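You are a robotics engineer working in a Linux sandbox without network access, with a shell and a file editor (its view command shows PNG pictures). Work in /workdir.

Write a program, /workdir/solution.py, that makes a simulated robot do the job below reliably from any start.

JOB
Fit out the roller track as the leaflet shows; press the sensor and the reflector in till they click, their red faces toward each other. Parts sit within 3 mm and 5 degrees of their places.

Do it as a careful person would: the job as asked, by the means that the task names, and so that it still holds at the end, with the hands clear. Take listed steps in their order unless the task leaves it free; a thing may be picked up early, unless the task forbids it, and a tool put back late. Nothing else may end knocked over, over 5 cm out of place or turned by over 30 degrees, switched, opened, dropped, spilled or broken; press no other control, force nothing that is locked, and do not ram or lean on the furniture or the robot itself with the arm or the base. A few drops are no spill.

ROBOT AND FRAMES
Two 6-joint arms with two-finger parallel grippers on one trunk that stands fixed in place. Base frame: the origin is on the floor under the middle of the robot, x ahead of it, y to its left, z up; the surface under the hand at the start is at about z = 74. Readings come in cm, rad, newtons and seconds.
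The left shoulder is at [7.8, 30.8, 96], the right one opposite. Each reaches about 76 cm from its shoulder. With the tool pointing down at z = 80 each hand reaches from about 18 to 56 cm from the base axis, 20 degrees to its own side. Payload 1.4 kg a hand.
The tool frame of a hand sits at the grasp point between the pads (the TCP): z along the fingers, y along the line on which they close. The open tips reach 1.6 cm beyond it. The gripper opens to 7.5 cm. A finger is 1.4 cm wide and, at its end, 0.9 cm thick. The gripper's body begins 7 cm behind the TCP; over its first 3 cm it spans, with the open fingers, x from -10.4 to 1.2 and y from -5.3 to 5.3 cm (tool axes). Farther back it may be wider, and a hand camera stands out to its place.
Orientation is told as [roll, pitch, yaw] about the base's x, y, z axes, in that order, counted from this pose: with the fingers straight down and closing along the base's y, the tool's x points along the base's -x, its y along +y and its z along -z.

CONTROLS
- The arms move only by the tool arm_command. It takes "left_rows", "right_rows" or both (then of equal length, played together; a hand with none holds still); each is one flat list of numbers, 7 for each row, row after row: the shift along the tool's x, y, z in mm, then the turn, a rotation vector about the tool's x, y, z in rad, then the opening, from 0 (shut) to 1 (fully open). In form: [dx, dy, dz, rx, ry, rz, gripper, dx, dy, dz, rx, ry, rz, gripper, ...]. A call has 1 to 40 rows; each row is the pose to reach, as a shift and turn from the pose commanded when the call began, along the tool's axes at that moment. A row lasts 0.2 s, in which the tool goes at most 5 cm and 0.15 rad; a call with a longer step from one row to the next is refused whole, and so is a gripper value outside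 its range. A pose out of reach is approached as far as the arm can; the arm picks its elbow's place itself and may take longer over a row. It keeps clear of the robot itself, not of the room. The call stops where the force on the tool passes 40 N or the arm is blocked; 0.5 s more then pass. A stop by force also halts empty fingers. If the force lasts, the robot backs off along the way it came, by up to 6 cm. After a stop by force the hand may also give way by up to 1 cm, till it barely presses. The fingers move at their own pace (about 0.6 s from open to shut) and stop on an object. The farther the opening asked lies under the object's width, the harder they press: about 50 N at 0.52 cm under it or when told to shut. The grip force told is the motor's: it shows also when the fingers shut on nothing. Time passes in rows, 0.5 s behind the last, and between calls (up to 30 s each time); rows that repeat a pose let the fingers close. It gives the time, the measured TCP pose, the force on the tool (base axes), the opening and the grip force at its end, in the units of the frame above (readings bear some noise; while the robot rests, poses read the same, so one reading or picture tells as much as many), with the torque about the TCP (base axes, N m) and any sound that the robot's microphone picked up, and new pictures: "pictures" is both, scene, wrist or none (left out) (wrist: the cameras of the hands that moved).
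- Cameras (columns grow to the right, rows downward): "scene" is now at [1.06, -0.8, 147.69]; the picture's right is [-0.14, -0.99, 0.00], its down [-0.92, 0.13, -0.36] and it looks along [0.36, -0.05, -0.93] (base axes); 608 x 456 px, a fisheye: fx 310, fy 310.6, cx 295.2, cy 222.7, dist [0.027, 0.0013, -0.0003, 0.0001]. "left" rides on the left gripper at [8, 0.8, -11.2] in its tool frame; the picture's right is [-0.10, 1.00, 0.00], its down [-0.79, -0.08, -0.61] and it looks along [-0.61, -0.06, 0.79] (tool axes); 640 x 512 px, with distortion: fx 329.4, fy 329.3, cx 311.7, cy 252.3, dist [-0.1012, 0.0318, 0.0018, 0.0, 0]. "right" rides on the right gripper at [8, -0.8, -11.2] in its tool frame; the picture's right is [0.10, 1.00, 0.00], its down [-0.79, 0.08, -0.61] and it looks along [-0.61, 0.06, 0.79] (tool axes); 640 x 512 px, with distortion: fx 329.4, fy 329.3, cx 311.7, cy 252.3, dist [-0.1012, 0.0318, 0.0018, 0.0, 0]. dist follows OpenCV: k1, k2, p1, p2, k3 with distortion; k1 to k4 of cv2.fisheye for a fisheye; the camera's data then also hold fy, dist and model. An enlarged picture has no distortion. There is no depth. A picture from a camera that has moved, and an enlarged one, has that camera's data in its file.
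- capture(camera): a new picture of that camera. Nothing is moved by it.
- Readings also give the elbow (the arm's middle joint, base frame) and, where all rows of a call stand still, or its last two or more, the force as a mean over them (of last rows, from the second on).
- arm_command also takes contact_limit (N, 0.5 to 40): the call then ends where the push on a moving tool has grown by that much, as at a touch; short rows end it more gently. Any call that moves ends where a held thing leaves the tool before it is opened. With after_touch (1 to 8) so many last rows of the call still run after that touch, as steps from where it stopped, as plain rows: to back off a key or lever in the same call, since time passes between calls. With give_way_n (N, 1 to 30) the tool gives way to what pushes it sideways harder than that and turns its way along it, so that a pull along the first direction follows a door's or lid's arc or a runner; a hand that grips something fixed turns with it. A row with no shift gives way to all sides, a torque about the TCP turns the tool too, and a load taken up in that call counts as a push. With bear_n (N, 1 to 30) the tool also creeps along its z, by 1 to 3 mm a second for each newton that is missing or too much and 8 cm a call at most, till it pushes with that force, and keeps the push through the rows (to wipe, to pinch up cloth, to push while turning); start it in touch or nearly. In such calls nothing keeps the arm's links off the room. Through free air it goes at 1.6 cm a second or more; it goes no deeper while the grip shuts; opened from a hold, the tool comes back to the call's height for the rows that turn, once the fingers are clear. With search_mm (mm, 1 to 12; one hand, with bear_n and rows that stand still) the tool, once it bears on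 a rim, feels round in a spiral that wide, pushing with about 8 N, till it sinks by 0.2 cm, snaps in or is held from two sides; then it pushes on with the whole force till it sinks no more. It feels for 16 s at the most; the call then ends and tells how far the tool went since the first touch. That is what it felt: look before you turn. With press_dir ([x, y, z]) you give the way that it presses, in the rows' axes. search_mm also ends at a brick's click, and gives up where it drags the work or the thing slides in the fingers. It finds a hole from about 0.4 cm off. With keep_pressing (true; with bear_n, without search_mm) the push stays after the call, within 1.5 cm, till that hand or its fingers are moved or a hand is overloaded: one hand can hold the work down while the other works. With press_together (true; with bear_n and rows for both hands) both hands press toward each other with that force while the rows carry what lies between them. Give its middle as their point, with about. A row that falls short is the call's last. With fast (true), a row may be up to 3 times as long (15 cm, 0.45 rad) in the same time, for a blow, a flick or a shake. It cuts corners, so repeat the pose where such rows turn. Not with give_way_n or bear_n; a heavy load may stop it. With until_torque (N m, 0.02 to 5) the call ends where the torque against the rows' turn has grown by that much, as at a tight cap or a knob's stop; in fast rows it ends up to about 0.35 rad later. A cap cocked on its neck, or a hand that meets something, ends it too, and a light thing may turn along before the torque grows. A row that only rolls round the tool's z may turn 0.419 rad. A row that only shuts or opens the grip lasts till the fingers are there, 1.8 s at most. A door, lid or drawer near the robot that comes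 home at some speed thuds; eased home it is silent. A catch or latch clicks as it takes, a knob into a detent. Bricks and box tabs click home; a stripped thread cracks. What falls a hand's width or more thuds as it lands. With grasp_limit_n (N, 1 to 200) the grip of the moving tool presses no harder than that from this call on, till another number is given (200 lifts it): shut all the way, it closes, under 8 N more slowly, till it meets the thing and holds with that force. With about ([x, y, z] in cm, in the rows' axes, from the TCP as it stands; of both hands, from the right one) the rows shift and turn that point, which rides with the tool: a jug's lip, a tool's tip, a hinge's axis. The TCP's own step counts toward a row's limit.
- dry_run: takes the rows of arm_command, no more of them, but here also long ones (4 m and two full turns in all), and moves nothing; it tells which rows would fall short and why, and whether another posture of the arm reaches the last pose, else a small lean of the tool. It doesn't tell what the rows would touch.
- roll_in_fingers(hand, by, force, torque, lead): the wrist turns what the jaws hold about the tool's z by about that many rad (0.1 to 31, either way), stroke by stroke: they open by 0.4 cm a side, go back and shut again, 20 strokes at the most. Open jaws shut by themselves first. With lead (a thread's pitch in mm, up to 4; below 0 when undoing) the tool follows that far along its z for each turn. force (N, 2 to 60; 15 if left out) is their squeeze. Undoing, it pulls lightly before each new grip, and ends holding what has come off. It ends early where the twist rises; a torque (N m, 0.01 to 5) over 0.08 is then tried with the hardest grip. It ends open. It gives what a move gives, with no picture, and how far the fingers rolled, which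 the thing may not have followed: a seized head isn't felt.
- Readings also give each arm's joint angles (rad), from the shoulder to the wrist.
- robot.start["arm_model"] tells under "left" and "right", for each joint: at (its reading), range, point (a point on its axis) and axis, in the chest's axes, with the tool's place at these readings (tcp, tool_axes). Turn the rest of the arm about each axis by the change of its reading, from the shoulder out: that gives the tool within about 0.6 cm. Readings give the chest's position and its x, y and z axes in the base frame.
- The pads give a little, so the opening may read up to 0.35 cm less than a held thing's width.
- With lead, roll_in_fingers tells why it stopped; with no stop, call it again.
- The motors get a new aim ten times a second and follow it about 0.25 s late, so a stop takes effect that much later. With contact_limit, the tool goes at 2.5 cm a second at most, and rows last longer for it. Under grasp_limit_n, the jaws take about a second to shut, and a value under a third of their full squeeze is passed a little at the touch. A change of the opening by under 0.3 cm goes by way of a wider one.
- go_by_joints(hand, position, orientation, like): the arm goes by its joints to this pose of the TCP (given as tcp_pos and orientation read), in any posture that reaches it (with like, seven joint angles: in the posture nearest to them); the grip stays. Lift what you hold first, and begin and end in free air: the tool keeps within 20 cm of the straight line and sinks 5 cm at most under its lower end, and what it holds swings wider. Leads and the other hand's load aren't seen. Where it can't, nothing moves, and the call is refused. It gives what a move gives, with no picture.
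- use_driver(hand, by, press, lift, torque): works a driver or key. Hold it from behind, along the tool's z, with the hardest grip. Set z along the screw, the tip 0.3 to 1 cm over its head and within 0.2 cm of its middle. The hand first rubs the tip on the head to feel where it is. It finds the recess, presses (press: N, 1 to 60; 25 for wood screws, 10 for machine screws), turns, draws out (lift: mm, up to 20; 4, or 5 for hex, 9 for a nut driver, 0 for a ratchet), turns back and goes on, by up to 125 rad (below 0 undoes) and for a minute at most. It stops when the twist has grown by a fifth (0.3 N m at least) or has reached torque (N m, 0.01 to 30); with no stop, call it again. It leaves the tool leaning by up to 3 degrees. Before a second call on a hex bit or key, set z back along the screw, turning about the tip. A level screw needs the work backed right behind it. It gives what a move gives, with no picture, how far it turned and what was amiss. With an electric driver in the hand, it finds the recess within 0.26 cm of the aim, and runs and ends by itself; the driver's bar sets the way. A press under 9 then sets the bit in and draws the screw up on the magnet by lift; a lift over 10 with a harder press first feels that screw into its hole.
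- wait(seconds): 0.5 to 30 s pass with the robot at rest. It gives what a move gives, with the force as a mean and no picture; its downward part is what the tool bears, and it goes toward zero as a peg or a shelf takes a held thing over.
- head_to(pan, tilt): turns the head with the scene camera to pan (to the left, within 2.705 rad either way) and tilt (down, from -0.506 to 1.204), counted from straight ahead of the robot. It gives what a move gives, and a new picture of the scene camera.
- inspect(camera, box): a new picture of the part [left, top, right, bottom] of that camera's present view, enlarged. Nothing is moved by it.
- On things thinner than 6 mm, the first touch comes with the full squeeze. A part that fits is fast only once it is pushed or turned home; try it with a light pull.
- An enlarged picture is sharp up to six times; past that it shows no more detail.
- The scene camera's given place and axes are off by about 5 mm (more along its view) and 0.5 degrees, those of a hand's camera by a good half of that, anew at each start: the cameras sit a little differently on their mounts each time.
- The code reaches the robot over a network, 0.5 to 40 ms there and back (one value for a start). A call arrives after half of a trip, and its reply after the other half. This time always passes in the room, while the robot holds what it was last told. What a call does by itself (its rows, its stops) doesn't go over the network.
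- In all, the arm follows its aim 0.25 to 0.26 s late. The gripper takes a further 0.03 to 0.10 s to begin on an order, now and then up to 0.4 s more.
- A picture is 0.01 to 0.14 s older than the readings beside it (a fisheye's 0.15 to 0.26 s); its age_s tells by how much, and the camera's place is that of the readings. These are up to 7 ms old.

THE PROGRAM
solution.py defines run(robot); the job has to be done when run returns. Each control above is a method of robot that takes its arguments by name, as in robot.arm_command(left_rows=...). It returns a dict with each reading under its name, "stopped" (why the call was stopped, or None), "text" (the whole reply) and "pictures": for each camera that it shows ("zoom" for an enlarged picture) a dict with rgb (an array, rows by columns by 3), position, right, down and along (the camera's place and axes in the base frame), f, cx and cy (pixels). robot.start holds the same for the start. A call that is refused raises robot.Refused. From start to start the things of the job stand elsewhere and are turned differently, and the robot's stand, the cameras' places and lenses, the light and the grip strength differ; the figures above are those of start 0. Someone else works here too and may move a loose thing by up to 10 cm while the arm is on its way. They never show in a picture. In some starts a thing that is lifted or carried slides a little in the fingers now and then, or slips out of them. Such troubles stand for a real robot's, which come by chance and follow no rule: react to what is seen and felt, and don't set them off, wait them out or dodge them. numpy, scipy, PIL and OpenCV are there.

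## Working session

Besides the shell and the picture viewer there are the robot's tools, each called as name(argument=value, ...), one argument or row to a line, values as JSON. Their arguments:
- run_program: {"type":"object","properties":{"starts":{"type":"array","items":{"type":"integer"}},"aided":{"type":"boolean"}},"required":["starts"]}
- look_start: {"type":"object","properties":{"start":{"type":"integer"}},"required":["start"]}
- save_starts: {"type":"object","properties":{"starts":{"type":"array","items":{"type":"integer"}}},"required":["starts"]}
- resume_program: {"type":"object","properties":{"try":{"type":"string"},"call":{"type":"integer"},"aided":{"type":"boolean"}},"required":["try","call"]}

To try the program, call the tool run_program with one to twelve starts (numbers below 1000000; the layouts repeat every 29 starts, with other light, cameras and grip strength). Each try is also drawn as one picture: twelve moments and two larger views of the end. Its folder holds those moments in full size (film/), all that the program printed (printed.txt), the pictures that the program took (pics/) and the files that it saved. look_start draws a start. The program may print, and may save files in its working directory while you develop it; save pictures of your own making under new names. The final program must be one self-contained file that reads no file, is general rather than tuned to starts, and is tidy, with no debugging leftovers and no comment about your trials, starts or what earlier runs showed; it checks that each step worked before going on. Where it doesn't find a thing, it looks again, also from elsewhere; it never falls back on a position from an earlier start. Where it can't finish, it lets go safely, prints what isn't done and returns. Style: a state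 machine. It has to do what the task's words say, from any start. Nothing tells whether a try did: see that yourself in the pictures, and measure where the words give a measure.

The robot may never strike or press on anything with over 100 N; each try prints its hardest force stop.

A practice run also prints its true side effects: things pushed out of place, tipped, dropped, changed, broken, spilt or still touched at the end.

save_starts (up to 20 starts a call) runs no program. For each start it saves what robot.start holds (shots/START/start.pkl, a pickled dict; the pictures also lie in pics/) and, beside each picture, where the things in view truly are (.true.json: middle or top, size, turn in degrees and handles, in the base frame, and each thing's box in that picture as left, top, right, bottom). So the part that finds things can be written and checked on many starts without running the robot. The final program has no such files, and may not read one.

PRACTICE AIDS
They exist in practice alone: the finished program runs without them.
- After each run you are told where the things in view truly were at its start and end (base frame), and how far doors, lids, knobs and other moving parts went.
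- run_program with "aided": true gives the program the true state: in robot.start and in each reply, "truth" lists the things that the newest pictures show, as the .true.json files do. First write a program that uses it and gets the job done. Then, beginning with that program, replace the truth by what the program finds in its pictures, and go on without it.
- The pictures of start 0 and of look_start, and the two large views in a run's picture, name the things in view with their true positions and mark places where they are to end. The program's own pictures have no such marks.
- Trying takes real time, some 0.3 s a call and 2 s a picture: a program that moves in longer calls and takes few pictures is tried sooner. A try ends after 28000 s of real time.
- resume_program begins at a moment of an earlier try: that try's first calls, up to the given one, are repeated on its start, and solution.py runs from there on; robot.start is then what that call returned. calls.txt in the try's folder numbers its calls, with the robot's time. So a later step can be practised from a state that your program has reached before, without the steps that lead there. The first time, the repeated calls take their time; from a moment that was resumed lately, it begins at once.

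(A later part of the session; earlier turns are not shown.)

```bash
cd /workdir && cat src/70_job.py; cat src/devlog.py dev/go.py
```

```text
# ----------------------------------------------------------------------------------- the job

HEAD_POSES = [(0.0, 1.0), (0.15, 0.9), (-0.15, 1.1)]
LOOKOUTS = [(8.5, 9), (8.5, -8), (10, -43), (-2.5, 8), (-2.5, -8), (-7, -28), (18, -28), (-7, 30), (18, 32), (5, 46), (-11, 0)]
SURE = 0.29


class GiveUp(Exception):
    """The job cannot be finished."""


class Job:
    """The state machine. Every state is a method that returns the next state."""

    def __init__(self, robot):
        self.robot, self.head = robot, Head(robot)
        self.arms = [Arm(robot, side) for side in ("left", "right")]
        self.bench = self.planner = self.move = None
        self.hints, self.ghosts, self.fallen = [], [], set()
        self.setbacks = collections.Counter()

    def setback(self, what, most):
        """Count a thing that went wrong, and give up if it keeps happening."""
        self.setbacks[what] += 1
        if self.setbacks[what] > most:
            raise GiveUp(what)
        print(f"Setback: {what}.")
        LOG.text("SETBACK", what)  # DEV

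    def allow(self, what, most):
        """Tells whether a precaution may be taken once more."""
        self.setbacks[what] += 1
        LOG.text("PRECAUTION", what)  # DEV
        return self.setbacks[what] <= most

    # ---- moving

    def carried(self, arm):
        return [] if arm.held is None else [self.move.part]

    def route(self, arm, joints):
        """Move an arm through free air to a posture. Tells whether it got there."""
        carried = self.carried(arm)
        load = place(arm.held, carried[0].kind.cloud[::3]) if carried else np.zeros((0, 3))
        legs = plan_route(arm, joints, self.bench.relief(*carried), load)
        return legs is not None and all(arm.play(arm.path(leg, 0.7 if carried else 1.0)) for leg in legs)

    def park(self, arm):
        """Fold an arm away. Tells whether it is out of the way."""
        return np.abs(arm.joints - arm.PARKED).max() < 0.2 or self.route(arm, arm.PARKED) or self.route(arm, arm.PARKED)

    def travel(self, arm, tool):
        """Bring a hand to a pose, with the other arm out of the way. Tells whether it got there."""
        if not all(self.park(other) for other in self.arms if other is not arm):
            raise GiveUp("an arm cannot get out of the other's way")
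        arm.trim = np.eye(4)
        joints, room = arm.solve(tool)
        return room > 0 and self.route(arm, joints)

    def tool_for(self, frame):
        """The tool's pose that brings the held part to a pose. A roller need not be spun for it."""
        arm = self.move.arm
        if self.move.part.kind.rolls:
            here = arm.tool @ arm.held
            frame = pose(frame[:3, 3], Rotation.align_vectors([frame[:3, 0]], [here[:3, 0]])[0].as_matrix() @ here[:3, :3])
        return frame @ inverse(arm.held)

    # ---- seeing

    def look(self, arm, touching=False):
        """A view from the hand. The arm finds its own place from the fixtures that show in it."""
        view, carried = arm.look(), self.carried(arm)
        if not arm.sightings:
            arm.find_mount(view)
        view.block([arm.hand()] + [(arm.tool @ arm.held, part.kind.shape.solids) for part in carried] + self.bench.things(*carried))
        doubt = levered(1.5 * arm.doubt(), -arm.tool[:3, 3])
        found = fit_widely(view, FIXTURES, np.eye(4), doubt, *((4000, 5) if len(arm.sightings) < 4 else (600, 2)))
        LOG.fit("locate", view, FIXTURES, found)  # DEV
        view.anchored = found.edges > 0.42 and found.share > 0.04
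        if view.anchored:
            tool = inverse(found.pose) @ arm.tool
            if not touching:
                arm.learn(tool, levered(found.covariance, tool[:3, 3]))
            arm.anchor(tool)
            view.camera = arm.tool @ arm.mount
        return view

    def look_at(self, point, *facing):
        """The arm that has gone to look at a point and its view, or twice None."""
        arm, tool = self.planner.viewpoint(point, *facing)
        if arm:
            arm.opening = FULL_OPENING
        return (arm, self.look(arm)) if arm and self.travel(arm, tool) else (None, None)

    def measure(self, arm, view, part, tries=2400):
        """Fit a part where it is believed to lie."""
        view.block([arm.hand()] + self.bench.blockers(part))
        doubt = resting_spread(part.kind, part.pose, 0.4, 4, askew=part.in_track or part.kind in self.fallen)
        if not view.anchored:
            doubt = doubt + levered(arm.doubt(), part.pose[:3, 3] - arm.tool[:3, 3])
        found = fit_widely(view, part.kind.shape, part.pose, doubt, tries)
        LOG.fit("part " + part.kind.name, view, part.kind.shape, found)  # DEV
        return found

    def measure_held(self, touching=False):
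        """See how the part sits in the hand, and the hand over the track. Tells whether both showed."""
        arm, kind = self.move.arm, self.move.part.kind
        view = self.look(arm, touching).block([arm.hand()])
        expected = arm.tool @ arm.held
        for scale in (1, 2.5):
            doubt = spread(np.array([0.3, 0.06, 0.25]) * scale, np.array([1, 4, 1]) * scale, arm.tool[:3, :3])
            found = fit_widely(view, kind.shape, expected, levered(doubt, expected[:3, 3] - arm.tool[:3, 3]))
            LOG.fit("held " + kind.name, view, kind.shape, found)  # DEV
            if found.merit > SURE:
                arm.held = inverse(arm.tool) @ found.pose
                return view.anchored or self.move.seat is None
        return False

    def take_in(self, view):
        """Add the missing parts that a view shows. What only may be one is noted for a closer look."""
        for thorough in (False, True):
            self.bench.explain(view)
            kinds = [kind for kind in KINDS if self.bench.missing(kind) and not (thorough and kind in self.fallen)]
            found = [part for kind in kinds for part in self.bench.find(view, kind, thorough or kind in self.fallen)]
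            for part in found:
                part.merit *= 0.7 ** sum(ghost.kind is part.kind and part.kind.offset(part.pose, ghost.pose) < 0.8 for ghost in self.ghosts)
            for part in distinct(found, 0.16):
                if self.bench.missing(part.kind) and not any(part.overlaps(other) for other in self.bench.parts):
                    if part.merit > SURE * (1.25 if thorough else 1):
                        self.bench.parts.append(part)
                    else:
                        self.hints.append(part.middle)
        LOG.parts("survey", view, self.bench.parts)  # DEV

    def lose(self, part, what, most):
        """Forget a part that is not where it should be, and go to find it."""
        self.bench.parts.remove(part)
        self.hints = [part.middle]
        self.fallen.add(part.kind)
        self.setback(f"the {part.kind.name} {what}", most)
        return self.survey

    # ---- states: getting to know the bench

    def find_track(self):
        for arm in self.arms:
            arm.play(arm.path([arm.aim, arm.PARKED]))
        for pan, tilt in HEAD_POSES:
            self.head.base = np.eye(4)
            track = self.head.find_track(self.head.point(pan, tilt))
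            leaflet = None if track is None else self.head.find_leaflet()
            if leaflet is not None:
                self.bench = Bench(leaflet)
                self.planner = Planner(self.bench, self.arms)
                for arm in self.arms:
                    arm.base = inverse(track)
                return self.survey
        raise GiveUp("the track and its leaflet were not found")

    def survey(self):
        """Find the loose parts with the head's camera."""
        for arm in self.arms:
            self.park(arm)
        self.hints += [part.middle for part in self.bench.loose()]
        self.bench.parts[:] = [part for part in self.bench.parts if part.seat is not None]
        self.head.point(*HEAD_POSES[0])
        self.take_in(self.head.overview().block(self.bench.blockers()))
        return self.calibrate

    def calibrate(self):
        for arm in self.arms:
            toward = np.clip(arm.shoulder[1], -20, 20) / 20
            for x, y, z, yaw, pitch in ((-2, 12, 18, 0, 8), (-1, -6, 15, 45, 20), (0, 22, 15, -50, 0), (-3, 4, 14, -70, 12), (-4, 0, 20, 0, 15)):
                if len(arm.sightings) < 4:
                    at = np.array([x, y * toward, z])
                    heading = np.arctan2(*(at - arm.shoulder)[1::-1])
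                    axes = turn(Z * heading) @ turn(-Y * pitch * DEG) @ turn(Z * yaw * toward * DEG) @ TOOL_DOWN
                    if self.travel(arm, pose(at, axes)):
                        view = self.look(arm)
                        arm.tint = view.measure_tint(arm.tint) if view.anchored and not yaw else arm.tint
            if len(arm.sightings) < 2:
                raise GiveUp(f"the {arm.side} hand's camera does not find the track")
        return self.look_around

    def look_around(self):
        """Look with the hands' cameras for the parts that the head did not see."""
        lookouts, seen = [np.array([x, y, 1.5]) for x, y in LOOKOUTS], []
        while any(map(self.bench.missing, KINDS)) and lookouts and len(seen) < 18:
            point = self.hints.pop(0) if self.hints else lookouts.pop(0)
            if not any(np.linalg.norm(point - other) < 2.5 for other in seen + [part.middle for part in self.bench.loose()]):
                seen.append(point)
                arm, view = self.look_at(point)
                if arm:
                    self.take_in(view.block([arm.hand()] + self.bench.blockers()))
        self.hints = []
        return self.choose

    def tell_face(self):
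        """Find out which side of the reflector is the red one."""
        part = self.bench.loose(REFLECTOR)[0]
        self.setback("the reflector's red face has not been seen", 3)
        arm, view = self.look_at(part.middle, part.pose[:3, 0])
        if arm:
            found = self.measure(arm, view, part)
            if found.merit < SURE / 2:
                return self.lose(part, "is not where it was seen", 4)
            part.pose = part.kind.settled(found.pose)
            part.tell_face(view)
        return self.choose

    # ---- states: moving one part

    def choose(self):
        kind = next((kind for kind in KINDS if self.bench.open_places(kind)), None)
        kind = next((kind for kind in KINDS if self.bench.open_places(kind) and kind not in LOG.skip), None)  # DEV
        if kind is None:
            return self.verify
        if not self.bench.loose(kind):
            self.setback(f"a {kind.name} is missing", 1)
            return self.survey
        self.move = self.planner.next_move(kind)
        if self.move is None:
            self.setback(f"no {kind.name} can be gripped", 1)
            return self.survey
        if not self.move.part.face_known:
            return self.tell_face
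        if not self.allow("moves", 45):
            raise GiveUp("too many moves were needed")
        LOG.move(self.move)  # DEV
        return self.approach

    def approach(self):
        """Hover over the part and see whether it and its neighbours lie as they did."""
        move, arm, part = self.move, self.move.arm, self.move.part
        arm.opening = move.width + 2 * move.gap
        if not any(self.travel(arm, move.over_source(height)) for height in (7, 5, 3.5)):
            self.planner.failed.append(move.over_source(0))
            self.setback(f"the hand does not get to the {part.kind.name}", 5)
            return self.choose
        view = self.look(arm)
        if not self.aim_at_part(view):
            return self.lose(part, "is not where it was seen", 6)
        for other in self.bench.loose():
            if other is not part and np.linalg.norm(other.middle - part.middle) < 12 + other.kind.radius:
                found = self.measure(arm, view, other, 600)
                if found.merit > 1.3 * SURE and found.share > 0.7 and view.anchored:
                    other.pose = other.kind.settled(found.pose)
                elif found.merit < 0.1 and found.share > 0.8 and self.allow("survey for a neighbour", 3):
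                    return self.survey
        tools = (part.pose @ move.turn @ move.grip)[None]
        cost, room = grip_costs(arm, tools, np.array([move.width]), self.bench.relief(part), 1.0)
        if (np.isinf(cost[0]) or room[0] < min(move.gap, 0.5)) and self.allow(("new grip", part), 1):
            return self.choose
        move.gap = room[0] or move.gap
        return self.grasp

    def aim_at_part(self, view):
        """Set the move's source by a view from close by. Tells whether the part is there."""
        move, part = self.move, self.move.part
        found = self.measure(move.arm, view, part)
        if found.merit < SURE:
            self.ghosts.append(part)
            return False
        move.source = part.kind.settled(found.pose) @ move.turn
        if view.anchored:
            part.pose = part.kind.settled(found.pose)
            self.bench.rest(part, view.eye)
        return True

    def grasp(self):
        move, arm, part = self.move, self.move.arm, self.move.part
        arm.opening = move.width + 2 * move.gap
        arm.glide(move.over_source(3.0), 0.8)
        if not self.aim_at_part(self.look(arm)):
            return self.lose(part, "is not where it was seen", 6)
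        tool = move.over_source(0)
        arm.lower(move.over_source(1.2), 0.6, move.way)
        arm.lower(tool, 0.3, move.way)
        LOG.note("at grip", gap(tool, arm.tool))  # DEV
        if gap(tool, arm.tool)[2] > -0.3:
            arm.set_opening(0)
            if abs(arm.reading("width") + 0.12 - move.width) < 0.35:
                arm.held, part.seat = inverse(arm.tool) @ move.source, None
                return self.carry
            arm.set_opening(move.width + 2 * move.gap)
        arm.shift(np.r_[4.5 * move.way, 0, 0, 0])
        self.planner.failed.append(tool)
        self.setback(f"the grip on the {part.kind.name} missed", 6)
        return self.choose

    def carry(self):
        move, arm = self.move, self.move.arm
        entry = move.part.kind.entry if move.seat is not None else 0.5
        arm.glide(raised(arm.tool, 2.5), 0.4)
        if not any(self.travel(arm, raised(move.target @ inverse(arm.held), entry + height)) for height in (2.0, 1.2)):
            raise GiveUp(f"there is no way to carry the {move.part.kind.name}")
        return self.align

    def align(self):
        """Bring the part to just above where it goes in."""
        move, arm = self.move, self.move.arm
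        entry = move.part.kind.entry if move.seat is not None else 0.0
        for height, stride in ((0.9, 0.45), (0.1, 0.2)):
            if not self.measure_held():
                self.setback(f"the {move.part.kind.name} is hard to see in the hand", 8)
            over = self.tool_for(raised(move.target, entry + height))
            LOG.note("align", gap(over, arm.tool))  # DEV
            if gap(over, arm.tool)[2] > -2 * stride:
                arm.glide(raised(over, 2.5 * stride), 0.3)
            arm.lower(over, stride)
        LOG.note("at entry", gap(over, arm.tool))  # DEV
        return self.insert if move.seat is not None else self.set_down

    def set_down(self):
        self.move.arm.lower(raised(self.tool_for(self.move.target), -0.25), 0.2)
        return self.release

    def insert(self):
        move, arm, kind = self.move, self.move.arm, self.move.part.kind
        tool, arm.heard = self.tool_for(move.target), ""
        for radius in (0.15, 0.3, None):
            arm.lower(tool, 0.3)
            LOG.note("inserted", gap(tool, arm.tool))  # DEV
            if radius and gap(tool, arm.tool)[2] < -0.3 and "snap" not in arm.heard:
                arm.wiggle(radius, 0.2)
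        if "snap" in arm.heard:
            return self.release
        arm.lower(raised(tool, -0.25), 0.3)
        seen = self.measure_held(touching=True)
        LOG.note("seen", gap(move.target, arm.tool @ arm.held))  # DEV
        if kind.offset(arm.tool @ arm.held, move.seat) < 0.6 * kind.entry or (not seen and gap(tool, arm.tool)[2] > -0.3):
            return self.press if kind.clicks else self.release
        return self.back_out

    def press(self):
        """Push harder step by step, till the part clicks."""
        arm = self.move.arm
        for stage in range(7):
            if "snap" in arm.heard:
                return self.release
            if stage == 4:
                arm.wiggle(0.15, 0.0, turns=2)
            arm.rise(-0.6, 0.15)
        pressed = arm.tool
        arm.rise(-arm.lag()[2] + 1.4, 0.3)
        LOG.note("pulled", gap(arm.tool, pressed))  # DEV
        fast = "snap" in arm.heard or gap(arm.tool, pressed)[2] < 0.7
        return self.release if fast else self.back_out

    def back_out(self):
        move, arm = self.move, self.move.arm
        self.setback(f"the {move.part.kind.name} did not go in", 12)
        height = move.part.kind.entry + 1.8 + gap(move.target, arm.tool @ arm.held)[2]
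        arm.shift(np.r_[-arm.lag()[:2] * 0.7, height - arm.lag()[2], 0, 0, 0], 0.4)
        return self.align

    def release(self):
        move, arm, part = self.move, self.move.arm, self.move.part
        arm.shift(-0.8 * arm.lag(), 0.3)
        part.pose, arm.held = part.kind.settled(move.target), None
        arm.set_opening(move.width + 2 * move.release_gap)
        arm.glide(raised(arm.tool, 5.5), 0.45)
        return self.check

    def check(self):
        """See whether the part has stayed where it was put."""
        move, arm, part = self.move, self.move.arm, self.move.part
        view = self.look(arm)
        found = self.measure(arm, view, part)
        if found.merit < SURE:
            arm, view = self.look_at(part.middle)
            found = self.measure(arm, view, part) if arm else found
        fast = part.kind.clicks and move.seat is not None
        if found.merit < SURE and not fast:
            return self.lose(part, "is not where it was put", 4)
        LOG.note("placed", gap(part.pose, part.kind.settled(found.pose)))  # DEV
        if move.seat is not None and (fast or part.kind.offset(found.pose, move.seat) < 0.5):
            part.pose, part.seat = move.seat, move.seat
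            return self.choose
        if view.anchored:
            part.pose = part.kind.settled(found.pose)
        if move.seat is not None:
            self.setback(f"the {part.kind.name} does not sit right", 6)
        return self.choose

    def recover(self):
        arm, part = self.move.arm, self.move.part
        part.pose, arm.held = pose(-Z * (arm.tool[2, 3] - 3)) @ arm.tool @ arm.held, None
        return self.lose(part, "slipped out of the fingers", 4)

    # ---- states: ending

    def verify(self):
        """With the hands clear, see that everything still sits in its place."""
        for arm in self.arms:
            self.park(arm)
        self.head.point(*HEAD_POSES[0])
        overview = self.head.overview()
        for part in [part for part in self.bench.parts if part.seat is not None and not part.kind.clicks]:
            found = fit(overview.block(self.bench.blockers(part)), part.kind.shape, part.pose, spread(0.15, 1.5), (4, 3, 2, 2))
            LOG.fit("verify " + part.kind.name, overview, part.kind.shape, found)  # DEV
            if found.merit < 0.2 or part.kind.offset(found.pose, part.seat) > 0.5:
                arm, view = self.look_at(part.middle)
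                if arm and self.measure(arm, view, part).merit < 0.1:
                    return self.lose(part, "has left its place", 2)
        return self.finish

    def give_up(self):
        """Put a held part back where it was taken from."""
        for arm in self.arms:
            if arm.held is not None:
                tool, arm.trim = self.move.source @ inverse(arm.held), np.eye(4)
                if not self.travel(arm, raised(tool, 2.0)):
                    tool = raised(arm.tool, -arm.tool[2, 3])
                arm.lower(tool, 0.6)
                arm.held = None
                arm.set_opening(self.move.width + 2 * self.move.gap)
                arm.rise(5.0)
        return self.finish

    def finish(self):
        if self.bench:
            for arm in self.arms:
                self.park(arm)
        counts = [(len(self.bench.open_places(kind) if self.bench else kind.places), kind.name) for kind in KINDS]
        undone = ", ".join(f"{count} x {name}" for count, name in counts if count)
        print(f"Not fitted: {undone}." if undone else "The roller track is fitted out.")

    def work(self, state):
        while state:
            LOG.state(self, state)  # DEV
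            try:
                state = state()
            except Dropped:
                self.move.arm.held, state = (None, self.finish) if state == self.give_up else (self.move.arm.held, self.recover)
            except (GiveUp, self.robot.Refused) as reason:
                print(f"Giving up: {reason}.")
                LOG.text("GIVE UP", reason)  # DEV
                state = None if state == self.finish else self.finish if state == self.give_up else self.give_up


def run(robot):
    job = Job(robot)
    job.work(job.find_track)
import pickle as _pk, time as _tm, os as _os, io as _io
class _Robot:
    def __init__(s,r): s._r=r; s.start=r.start; s.Refused=r.Refused
    def __getattr__(s,n):
        f=getattr(s._r,n)
        def g(**k):
            out=f(**k); LOG.calls+=1; LOG.t=out.get('t',LOG.t)
            if out.get('truth'): LOG.truth=out['truth']
            if n=='capture': LOG.pic=list(out['pictures'].values())[0]
            return out
        return g
def _pid(o):
    if isinstance(o,Kind): return ('kind',KINDS.index(o))
    if isinstance(o,_Robot): return ('robot',)
    if isinstance(o,Relief): return ('none',)
    if isinstance(o,np.ndarray):
        if o.shape==(4,4):
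            for i,k in enumerate(KINDS):
                for j,g in enumerate(k.places):
                    if g is o: return ('place',i,j)
        if o.size>100000 and o.dtype!=np.uint8: return ('none',)
def dump(obj,fn):
    p=_pk.Pickler(open(fn,'wb')); p.persistent_id=_pid; p.dump(obj)
def load(fn,robot=None):
    u=_pk.Unpickler(open(fn,'rb')); u.persistent_load=lambda i: KINDS[i[1]] if i[0]=='kind' else robot if i[0]=='robot' else KINDS[i[1]].places[i[2]] if i[0]=='place' else None
    return u.load()
def load_job(fn,robot=None):
    job,name=load(fn,robot)
    if job.bench: job.bench.fixed=Bench(job.bench.leaflet).fixed
    return job,name
def _f(v,n=2): return '['+' '.join('%.*f'%(n,x) for x in np.ravel(v))+']'
class _Log:
    skip=(); on=False; calls=0; t=0; truth=None; n=0; pic=None; job=None
    def begin(s,robot):
        s.on=True; s.f=open('log.txt','w'); s.t0=_tm.time(); _os.makedirs('dbg',exist_ok=True); s.calls=0; s.n=0; return _Robot(robot)
    def w(s,x):
        if s.on: s.f.write(x+'\n'); s.f.flush()
        elif getattr(s,'echo',0): print(x)
    def state(s,job,st):
        s.job=job; s.w('== %s call %d t %.0f real %.0f'%(st.__name__,s.calls,s.t,_tm.time()-s.t0))
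        dump((job,st.__name__),'dbg/s%04d_%s.pkl'%(s.calls,st.__name__))
    def call(s,arm,piece,o):
        r=arm.reply; x=[l for l in r['text'].split('\n') if not any(l.startswith(k) for k in('t:','left joints allow','right joints allow','left_','right_','chest','head ','truth','pictures'))]
        s.w('  c%d %s n%d %s at%s lag%s w%.2f F%s %s'%(s.calls,arm.side[0],len(piece),{k:v for k,v in o.items() if k!='press_dir'} or '',_f(arm.tool[:3,3]),_f(gap(arm.tool_at(piece[-1]),arm.tool)[:3]),arm.reading('width'),_f(arm.reading('contact_force'),0),' / '.join(x)[:300]))
        if s.on: _pk.dump((s.calls,arm.side,piece[-1],arm.joints,arm.reading('contact_force'),arm.reading('wrist_torque')),open('dbg/calls.pkl','ab'))
    def note(s,name,v):
        v=np.array(v,float)
        s.w('  # %s %s'%(name,_f(v[:3])+_f(v[3:]/DEG,1) if v.shape==(6,) else _f(v)))
    def text(s,*a):
        if a[-1]!='moves': s.w('  # '+' '.join(map(str,a)))
    def move(s,m):
        t=m.source@m.grip; u=m.target@m.grip
        g=m.grip; d=(m.part.kind.middle[2]-g[2,3])/g[2,2]
        s.w('  MOVE %s %s from %s to %s%s cost %.1f tilt %d/%d spin %d pad %s depth %.2f gap %.2f/%.2f'%(m.part.kind.name,m.arm.side,_f(m.part.middle,1),_f(m.target[:3,3],1),' ASIDE'*(m.seat is None),m.cost,np.arccos(min(1,-t[2,2]))/DEG,np.arccos(min(1,-u[2,2]))/DEG,np.arcsin(m.source[2,1])/DEG,_f((g[:3,3]+d*g[:3,2])[:2],1),d,m.gap,m.release_gap))
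    def fit(s,name,v,sh,f):
        s.n+=1; s.w('  f%03d %s e%.2f p%.2f s%.2f at%s%s sd%s'%(s.n,name,f.edges,f.paint,f.share,_f(f.pose[:3,3]),_f(turn_vector(f.pose[:3,:3])/DEG,1),_f(np.sqrt(np.diag(f.covariance))[:3],3)))
        if s.on:
            i=sh.edges_seen(local(f.pose,v.eye)); P=place(f.pose,sh.points[i]); P=P[v.shows(P)]
            _pk.dump(dict(name=name,jpg=cv2.imencode('.png',v.rgb)[1] if v.rgb.shape[1]<800 else cv2.imencode('.jpg',v.rgb)[1],uv=v.project(P)[0],camera=v.camera,f=v.f,centre=v.centre,tint=v.tint,pose=f.pose,
                near=cv2.imencode('.png',np.clip(v.nearness*1000,0,65535).astype(np.uint16))[1],truth=s.truth),open('dbg/f%03d.pkl'%s.n,'wb'))
    def parts(s,name,v,parts):
        s.n+=1; s.w('  f%03d %s '%(s.n,name)+'; '.join('%s %s m%.2f'%(p.kind.name[:3],_f(p.middle,1),p.merit) for p in parts if p.seat is None))
        if s.on:
            uv=[np.zeros((0,2))]+[v.project(place(p.pose,p.kind.shape.points[p.kind.shape.edges_seen(local(p.pose,v.eye))]))[0] for p in parts]
            _pk.dump(dict(name=name,jpg=cv2.imencode('.jpg',v.rgb,[1,97])[1],uv=np.vstack(uv),camera=v.camera,f=v.f,centre=v.centre,tint=v.tint,pose=None,near=cv2.imencode('.png',np.clip(v.nearness*1000,0,65535).astype(np.uint16))[1],truth=s.truth),open('dbg/f%03d.pkl'%s.n,'wb'))
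LOG=_Log()
import lib,traceback,json,os,glob
def run(robot):
    cfg=json.load(open('/workdir/dev/cfg.json')); L=lib.LOG; L.skip=[lib.KINDS[i] for i in cfg.get('skip',[])]
    robot=L.begin(robot)
    try:
        if cfg.get('resume'):
            fn=glob.glob('/workdir/runs/%s*/dbg/s%04d_%s*.pkl'%tuple(cfg['resume']))[0]; job,name=lib.load_job(fn,robot); L.calls=cfg['resume'][1]
            job.work(getattr(job,name))
        else: lib.run(robot)
    except Exception: L.w(traceback.format_exc()); print(traceback.format_exc()[-600:])
```

run_program(
  starts=[4,6],
)

```text
start 4: the program ran to its end; ended at 1708 s after 825 calls; force stops 0; side effects: none; picture: runs/020_start4/film.png
truly, at the start (base frame, cm): steel roller middle [35.5, 24.8, 75.7], turned -90.0 degrees; steel roller middle [39.3, 43.2, 75.1], turned 92.0 degrees; brake roller middle [63.0, 33.3, 75.1], turned -155.0 degrees; steel roller middle [33.7, 16.4, 75.9], turned -77.0 degrees; steel roller middle [57.5, 42.5, 75.1], turned -99.0 degrees; brake roller middle [46.6, 21.5, 75.6], turned 0.0 degrees; steel roller middle [33.4, 47.3, 75.1], turned -88.0 degrees; side guide middle [42.9, -27.9, 74.9], turned 2.0 degrees; side guide middle [41.4, -32.5, 74.9], turned 1.0 degrees; end stop middle [49.7, -39.8, 77.6], turned -90.0 degrees; light sensor middle [60.8, -42.6, 76.1], turned 161.0 degrees; reflector middle [50.9, -14.0, 76.4], turned -99.0 degrees; blanking block middle [23.5, -65.0, 75.7], turned -90.0 degrees; solenoid valve middle [33.5, -69.0, 76.3], turned -90.0 degrees; solenoid valve middle [23.5, -73.0, 76.3], turned -90.0 degrees; leaflet middle [63.6, -2.5, 87.3], turned -90.0 degrees
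truly, at the end (base frame, cm): steel roller middle [39.6, -4.0, 78.5], turned -90.0 degrees; steel roller middle [39.7, 0.0, 78.5], turned 90.0 degrees; brake roller middle [39.8, 4.0, 78.5], turned -90.0 degrees; steel roller middle [39.8, 12.0, 78.5], turned 90.0 degrees; steel roller middle [39.7, -12.0, 78.5], turned -90.0 degrees; brake roller middle [39.8, -8.0, 78.5], turned 90.0 degrees; steel roller middle [39.7, 8.0, 78.5], turned -90.0 degrees; side guide middle [44.9, 0.0, 80.4], turned 90.0 degrees; side guide middle [34.5, 0.1, 80.4], turned 90.0 degrees; end stop middle [39.6, -15.6, 79.8], turned -90.0 degrees; light sensor middle [32.0, -12.0, 81.5], turned -90.0 degrees; reflector middle [47.0, -12.0, 81.8], turned -90.0 degrees; solenoid valve middle [13.5, -65.0, 76.3], turned -90.0 degrees; solenoid valve middle [13.5, -73.0, 76.3], turned -90.0 degrees; blanking block middle [23.5, -65.0, 75.7], turned -90.0 degrees; solenoid valve middle [23.5, -73.0, 76.3], turned -90.0 degrees
Setback: the side guide is not where it was seen.
Setback: the side guide does not sit right.
Setback: the end stop does not sit right.
Setback: the end stop did not go in.
Setback: the end stop did not go in.
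Setback: the end stop did not go in.
Setback: the end stop does not sit right.
Setback: the reflector's red face has not been seen.
Setback: the reflector is not where it was seen.
Setback: the reflector's red face has not been seen.
The roller track is fitted out.

start 6: the program ran to its end; ended at 667 s after 348 calls; force stops 0; side effects: none; picture: runs/020_start6/film.png
truly, at the start (base frame, cm): steel roller middle [26.6, 14.7, 75.1], turned -176.0 degrees; steel roller middle [33.0, 48.4, 75.1], turned -110.0 degrees; brake roller middle [39.6, -5.4, 75.9], turned 152.0 degrees; steel roller middle [60.2, 28.5, 75.1], turned -11.0 degrees; steel roller middle [43.1, 43.6, 75.5], turned 139.0 degrees; brake roller middle [33.8, 31.8, 75.7], turned 1.0 degrees; steel roller middle [38.5, 19.8, 75.1], turned -89.0 degrees; side guide middle [50.7, -28.6, 74.9], turned 2.0 degrees; side guide middle [41.9, -34.1, 74.9], turned 4.0 degrees; end stop middle [49.7, -39.8, 77.6], turned -90.0 degrees; light sensor middle [28.6, -42.5, 76.1], turned 31.0 degrees; reflector middle [31.2, -28.5, 76.4], turned 113.0 degrees; leaflet middle [62.6, -3.1, 87.3], turned -89.0 degrees
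truly, at the end (base frame, cm): steel roller middle [39.8, -12.0, 78.5], turned 90.0 degrees; steel roller middle [39.8, 11.9, 78.5], turned -90.0 degrees; brake roller middle [39.8, -8.0, 78.5], turned 90.0 degrees; steel roller middle [39.8, -0.1, 78.5], turned 90.0 degrees; steel roller middle [39.8, -4.0, 78.5], turned 90.0 degrees; brake roller middle [39.7, 4.0, 78.5], turned -90.0 degrees; steel roller middle [39.8, 7.9, 78.5], turned -90.0 degrees; side guide middle [50.7, -28.5, 74.9], turned 2.0 degrees; side guide middle [41.9, -34.1, 74.9], turned 4.0 degrees; end stop middle [49.7, -39.8, 77.6], turned -90.0 degrees; light sensor middle [28.6, -42.5, 76.1], turned 31.0 degrees; reflector middle [31.2, -28.5, 76.4], turned 113.0 degrees; solenoid valve middle [13.5, -65.0, 76.3], turned -90.0 degrees; solenoid valve middle [13.5, -73.0, 76.3], turned -90.0 degrees; blanking block middle [23.5, -65.0, 75.7], turned -90.0 degrees; solenoid valve middle [23.5, -73.0, 76.3], turned -90.0 degrees
Setback: the grip on the brake roller missed.
Giving up: there is no way to carry the side guide.
Not fitted: 2 x side guide, 1 x end stop, 1 x sensor, 1 x reflector.
```

View /workdir/runs/020_start4/film.png

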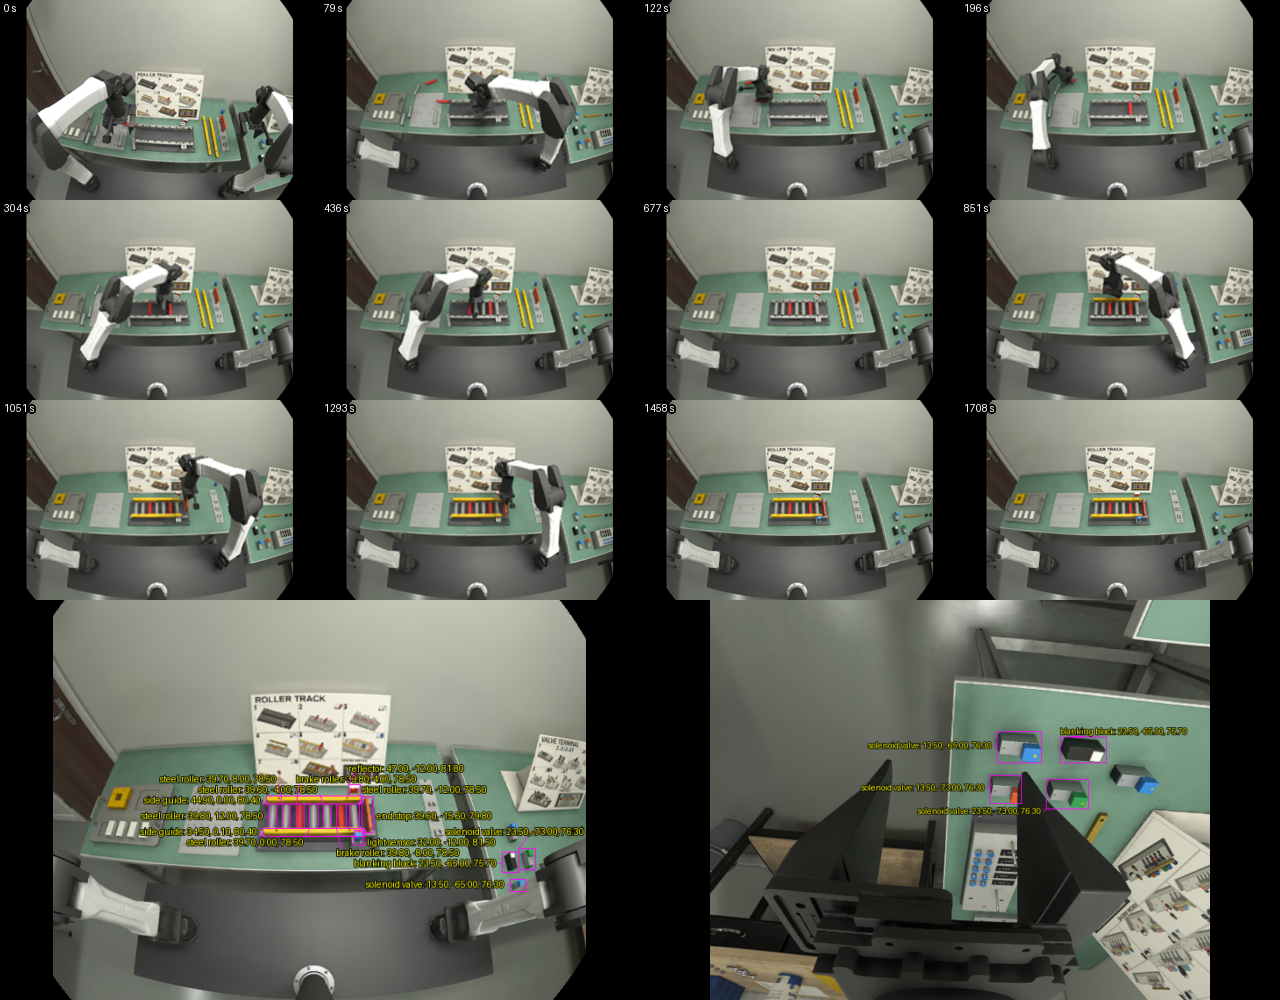

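```bash
cd /workdir && grep -E "MOVE|# (SET|PREC|GIVE|seen|placed|inserted|at )|heard|stopped|Error" runs/020_start4/log.txt | cut -c1-170 | head -150
```

```text
  MOVE brake roller left from [7.0 22.8 1.6] to [0.0 -6.7 4.5] cost 0.4 tilt 9/15 spin 0 pad [0.0 0.0] depth 0.95 gap 1.30/1.30
  # at grip [0.13 -0.04 0.04][-0.0 -0.1 -0.1]
  # at entry [-0.03 -0.03 0.00][-0.1 -0.1 0.0]
  # inserted [-0.03 0.01 -0.10][0.1 0.2 -0.0]
  # inserted [-0.03 0.01 -0.10][0.1 0.2 -0.0]
  # inserted [-0.03 0.01 -0.10][0.1 0.2 -0.0]
  # seen [-0.09 0.05 -0.15][0.1 0.4 0.3]
  # placed [-0.07 0.05 -0.11][-0.0 -0.5 0.1]
  MOVE brake roller left from [23.3 34.5 1.1] to [0.0 5.3 4.5] cost 4.2 tilt 30/29 spin 6 pad [0.0 0.0] depth 1.40 gap 0.80/1.30
  # at grip [0.02 -0.03 0.06][-0.0 -0.1 0.1]
  # at entry [0.06 -0.04 -0.04][-0.2 -0.2 0.1]
  # inserted [-0.01 0.03 -0.06][-0.1 0.1 0.0]
  # inserted [-0.01 0.03 -0.06][-0.1 0.1 0.0]
  # inserted [-0.01 0.03 -0.06][-0.1 0.1 0.0]
  # seen [-0.02 0.06 -0.05][-0.2 0.1 0.0]
  # placed [0.03 0.02 -0.11][-0.0 -0.4 0.2]
  MOVE steel roller left from [-4.2 26.1 1.7] to [0.0 -2.7 4.5] cost 1.8 tilt 7/7 spin 0 pad [0.0 0.0] depth 0.95 gap 1.30/0.50
  # at grip [0.01 -0.01 -0.03][-0.1 -0.1 -0.1]
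  # at entry [0.08 -0.06 0.61][-0.1 -0.0 0.1]
  # inserted [0.03 0.00 -0.13][0.2 0.2 0.0]
  # inserted [0.03 0.00 -0.13][0.2 0.2 0.0]
  # inserted [0.03 0.00 -0.13][0.2 0.2 0.0]
  # seen [0.06 0.06 -0.12][0.5 -0.3 0.1]
  # placed [0.08 0.05 -0.15][0.0 -0.7 -0.1]
  MOVE steel roller left from [17.7 43.8 1.2] to [0.0 -10.7 4.5] cost 2.5 tilt 21/22 spin 0 pad [0.0 0.0] depth 1.25 gap 1.30/0.50
  # at grip [0.03 0.01 0.12][0.0 -0.2 -0.1]
  # at entry [0.06 0.02 0.08][-0.0 -0.1 0.2]
  # inserted [-0.07 -0.11 -0.09][0.2 0.0 -0.1]
  # inserted [-0.07 -0.11 -0.09][0.2 0.0 -0.1]
  # inserted [-0.07 -0.11 -0.09][0.2 0.0 -0.1]
  # seen [0.08 0.08 -0.09][-0.1 -0.1 0.3]
  # placed [0.08 0.05 -0.15][-0.0 -0.5 0.0]
  MOVE steel roller left from [-0.4 44.5 1.2] to [0.0 1.3 4.5] cost 3.4 tilt 9/7 spin -6 pad [0.8 0.0] depth 1.25 gap 1.30/0.50
  # at grip [0.04 -0.00 -0.03][0.1 -0.1 -0.0]
  # at entry [0.02 -0.06 -0.10][0.1 0.1 -0.2]
  # inserted [0.00 -0.01 -0.16][-0.0 0.1 0.0]
  # inserted [0.00 -0.01 -0.16][-0.0 0.1 0.0]
  # inserted [0.00 -0.01 -0.16][-0.0 0.1 0.0]
  # seen [0.00 0.05 -0.18][1.6 0.5 0.2]
  # placed [0.03 0.04 -0.17][-0.0 -0.8 0.1]
  MOVE steel roller left from [-6.3 48.6 1.2] to [0.0 9.3 4.5] cost 3.5 tilt 9/7 spin 6 pad [0.0 0.0] depth 1.10 gap 0.50/0.50
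  # PRECAUTION ('new grip', <lib.Part object at 0x7fa8c57b6d50>)
  MOVE steel roller left from [-6.3 48.6 1.2] to [0.0 9.3 4.5] cost 4.2 tilt 9/7 spin 6 pad [-0.8 0.0] depth 1.10 gap 0.50/0.50
  # at grip [-0.05 -0.03 0.02][-0.0 -0.0 -0.1]
  # at entry [-0.08 -0.02 0.02][-0.0 0.2 0.1]
  # inserted [-0.01 0.01 -0.11][-0.0 -0.0 -0.0]
  # inserted [-0.01 0.01 -0.11][-0.0 -0.0 -0.0]
  # inserted [-0.01 0.01 -0.11][-0.0 -0.0 -0.0]
  # seen [-0.17 0.03 -0.11][-0.2 -1.0 -0.1]
  # placed [0.00 0.03 -0.17][0.0 -0.7 -0.2]
  MOVE steel roller left from [-5.9 17.7 1.9] to [8.5 29.1 1.7] ASIDE cost 11.1 tilt 7/7 spin 0 pad [3.3 0.0] depth 1.10 gap 1.30/1.30
  # at grip [0.08 -0.01 -0.02][-0.1 -0.2 0.1]
  # at entry [-0.03 -0.08 -0.02][-0.2 0.1 -0.1]
  # placed [-0.03 -0.09 0.02][0.9 -0.0 0.0]
  MOVE steel roller left from [8.5 29.2 1.7] to [0.0 13.3 4.5] cost 1.3 tilt 14/15 spin 0 pad [0.0 0.0] depth 1.10 gap 1.30/0.50
  # at grip [0.05 0.00 -0.02][-0.1 -0.1 0.2]
  # at entry [0.03 0.08 -0.08][0.0 0.2 0.2]
  # inserted [-0.02 0.01 -0.18][-0.0 0.0 -0.1]
  # inserted [-0.02 0.01 -0.18][-0.0 0.0 -0.1]
  # inserted [-0.02 0.01 -0.18][-0.0 0.0 -0.1]
  # seen [-0.14 0.06 -0.23][0.5 -0.4 0.3]
  # placed [0.00 0.04 -0.21][0.0 -0.9 -0.0]
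  MOVE side guide right from [1.6 -31.2 1.0] to [5.2 1.3 6.4] cost 0.5 tilt 7/7 spin 0 pad [0.0 -4.2] depth 1.05 gap 1.30/1.30
  # SETBACK the side guide is not where it was seen
  MOVE side guide right from [3.3 -26.7 0.6] to [5.2 1.3 6.4] cost 14.0 tilt 8/7 spin 1 pad [0.0 -1.0] depth 1.35 gap 0.12/1.30
  # at grip [0.03 0.09 -0.26][-0.0 -0.1 -0.0]
  # at entry [0.01 -0.11 -0.08][-0.0 0.1 -0.0]
  # inserted [-0.09 0.08 -1.21][0.0 0.3 0.1]
  # inserted [-0.12 0.08 -1.16][0.1 0.3 0.2]
  # inserted [0.02 0.25 0.02][0.5 -0.3 -0.1]
  # seen [0.01 0.28 -0.03][1.3 0.5 0.0]
  # placed [0.01 0.18 -0.26][1.3 -1.0 0.1]
  # SETBACK the side guide does not sit right
  MOVE side guide left from [5.2 1.1 6.7] to [5.2 1.3 6.4] cost 0.5 tilt 8/7 spin 1 pad [0.0 -4.2] depth 1.05 gap 1.30/1.30
  # at grip [-0.05 0.05 -0.11][0.3 0.4 -0.0]
  # at entry [0.00 0.04 -0.12][0.0 -0.2 -0.1]
  # inserted [0.00 -0.03 -0.11][0.2 0.1 -0.0]
  # inserted [0.00 -0.03 -0.11][0.2 0.1 -0.0]
  # inserted [0.00 -0.03 -0.11][0.2 0.1 -0.0]
  # seen [0.08 0.05 0.01][0.5 -0.3 0.0]
  # placed [0.01 -0.06 -0.21][-0.1 2.0 -0.2]
  MOVE side guide right from [10.2 -29.3 0.5] to [-5.2 1.3 6.4] cost 3.5 tilt 16/15 spin 1 pad [0.0 -3.2] depth 1.60 gap 1.30/1.30
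  # at grip [0.06 -0.00 0.05][-0.1 0.0 0.1]
  # at entry [0.05 0.05 0.15][0.2 -0.4 0.1]
  # inserted [0.04 -0.01 -0.07][0.1 -0.1 -0.2]
  # inserted [0.04 -0.01 -0.07][0.1 -0.1 -0.2]
  # inserted [0.04 -0.01 -0.07][0.1 -0.1 -0.2]
  # seen [-0.01 -0.00 0.03][0.0 0.0 -0.1]
  # placed [0.02 0.02 0.03][0.3 0.1 -0.1]
  MOVE end stop right from [10.3 -38.7 4.7] to [0.0 -14.3 5.8] cost 0.1 tilt 7/7 spin 0 pad [0.0 0.0] depth 0.21 gap 1.30/1.30
  # at grip [0.01 -0.02 -0.05][-0.0 -0.2 -0.0]
  # at entry [0.09 0.04 0.20][0.3 -0.4 -0.0]
  # inserted [-0.03 -0.11 0.13][0.1 -0.2 -0.1]
  # inserted [-0.03 -0.11 0.13][0.1 -0.2 -0.1]
  # inserted [-0.03 -0.11 0.13][0.1 -0.2 -0.1]
  # seen [-0.13 -0.01 -0.04][0.1 1.4 -0.1]
  # placed [-0.24 -0.19 0.33][-2.2 2.5 -0.7]
  # SETBACK the end stop does not sit right
  MOVE end stop right from [0.2 -14.2 6.8] to [0.0 -14.3 5.8] cost 0.3 tilt 3/0 spin 2 pad [0.0 0.0] depth 0.21 gap 0.80/1.30
  # at grip [0.04 0.04 0.02][0.1 -0.0 0.0]
  # at entry [-0.02 0.03 -0.04][-0.1 0.1 0.1]
  # inserted [-0.06 -0.01 -1.98][-0.1 0.1 0.1]
  # inserted [-0.03 -0.08 -1.97][-0.2 0.2 0.0]
  # inserted [-0.03 -0.08 -1.95][-0.3 0.1 0.0]
  # seen [0.10 -0.03 -1.97][-0.1 -0.8 -0.3]
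  # SETBACK the end stop did not go in
  # at entry [-0.05 -0.09 -0.09][0.1 0.1 -0.2]
  # inserted [-0.07 -0.03 -1.98][-0.1 0.3 0.1]
  # inserted [-0.06 -0.02 -1.97][-0.4 0.3 0.1]
  # inserted [-0.05 -0.05 -1.95][-0.5 0.2 0.1]
  # seen [0.07 -0.04 -1.91][-0.5 -0.6 -0.1]
  # SETBACK the end stop did not go in
  # at entry [-0.06 0.04 0.06][0.2 0.0 -0.1]
  # inserted [0.00 -0.10 -1.66][-0.1 0.1 -0.1]
  # inserted [-0.01 -0.13 -1.63][-0.1 -0.0 -0.1]
  # inserted [0.00 -0.12 -1.60][-0.1 -0.0 -0.1]
  # seen [0.05 -0.02 -1.67][-0.1 -0.2 0.2]
  # SETBACK the end stop did not go in
  # at entry [-0.04 -0.03 -0.02][-0.2 0.1 0.0]
  # inserted [-0.03 0.04 -1.43][-0.0 0.1 0.1]
  # inserted [-0.05 0.03 -1.40][0.0 -0.1 0.2]
  # inserted [-0.03 -0.04 -1.35][-0.0 -0.3 0.2]
  # seen [-0.01 0.03 -1.39][-0.1 -0.2 0.5]
  # placed [0.56 -0.21 0.02][8.7 -30.8 3.0]
  # SETBACK the end stop does not sit right
  MOVE end stop right from [0.2 -13.9 6.9] to [0.0 -14.3 5.8] cost 1.4 tilt 9/29 spin -9 pad [0.1 0.0] depth 0.24 gap 0.80/1.30
  # at grip [-0.01 0.03 -0.07][-0.1 0.0 -0.0]
  # at entry [-0.03 -0.02 -0.08][-0.1 0.2 0.0]
  # inserted [-0.09 -0.06 0.05][-0.1 0.2 0.0]
  # inserted [-0.09 -0.06 0.05][-0.1 0.2 0.0]
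  # inserted [-0.09 -0.06 0.05][-0.1 0.2 0.0]
  # seen [-0.24 0.00 0.05][-0.2 0.4 0.1]
  # placed [0.11 0.02 -0.06][0.3 -0.4 -0.3]
  MOVE sensor right from [21.0 -41.6 2.7] to [-7.4 -10.7 6.2] cost 1.9 tilt 23/22 spin 1 pad [0.0 0.3] depth 2.02 gap 1.30/1.30
  # at grip [0.00 -0.00 0.16][-0.1 0.2 -0.0]
  # at entry [-0.01 -0.01 -0.05][0.1 0.1 -0.1]
  c725 r n3  at[-7.32 -11.32 9.61] lag[-0.03 0.07 -0.21] w1.97 F[3 2 1] heard: snap
  # inserted [-0.01 0.01 -0.08][0.1 0.1 -0.1]
  # inserted [-0.01 0.01 -0.08][0.1 0.1 -0.1]
  # inserted [-0.01 0.01 -0.08][0.1 0.1 -0.1]
  # placed [-0.00 -0.11 0.03][-0.2 -0.1 0.1]
  # SETBACK the reflector's red face has not been seen
  MOVE reflector right from [11.2 -12.7 2.9] to [7.4 -10.7 6.2] cost 2.0 tilt 22/22 spin 1 pad [0.2 0.0] depth 1.79 gap 1.30/1.30
  # SETBACK the reflector is not where it was seen
  # SETBACK the reflector's red face has not been seen
  MOVE reflector right from [11.4 -12.7 2.9] to [7.4 -10.7 6.2] cost 2.3 tilt 22/22 spin 1 pad [0.2 0.0] depth 1.79 gap 1.30/1.30
  # PRECAUTION ('new grip', <lib.Part object at 0x7fa8c5a13ee0>)
  MOVE reflector right from [11.4 -12.8 2.9] to [7.4 -10.7 6.2] cost 1.2 tilt 20/15 spin 1 pad [0.2 0.0] depth 1.31 gap 1.30/1.30
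  # at grip [0.03 -0.01 -0.03][-0.0 -0.0 0.0]
  # at entry [0.05 -0.01 -0.10][-0.0 0.2 0.2]
```

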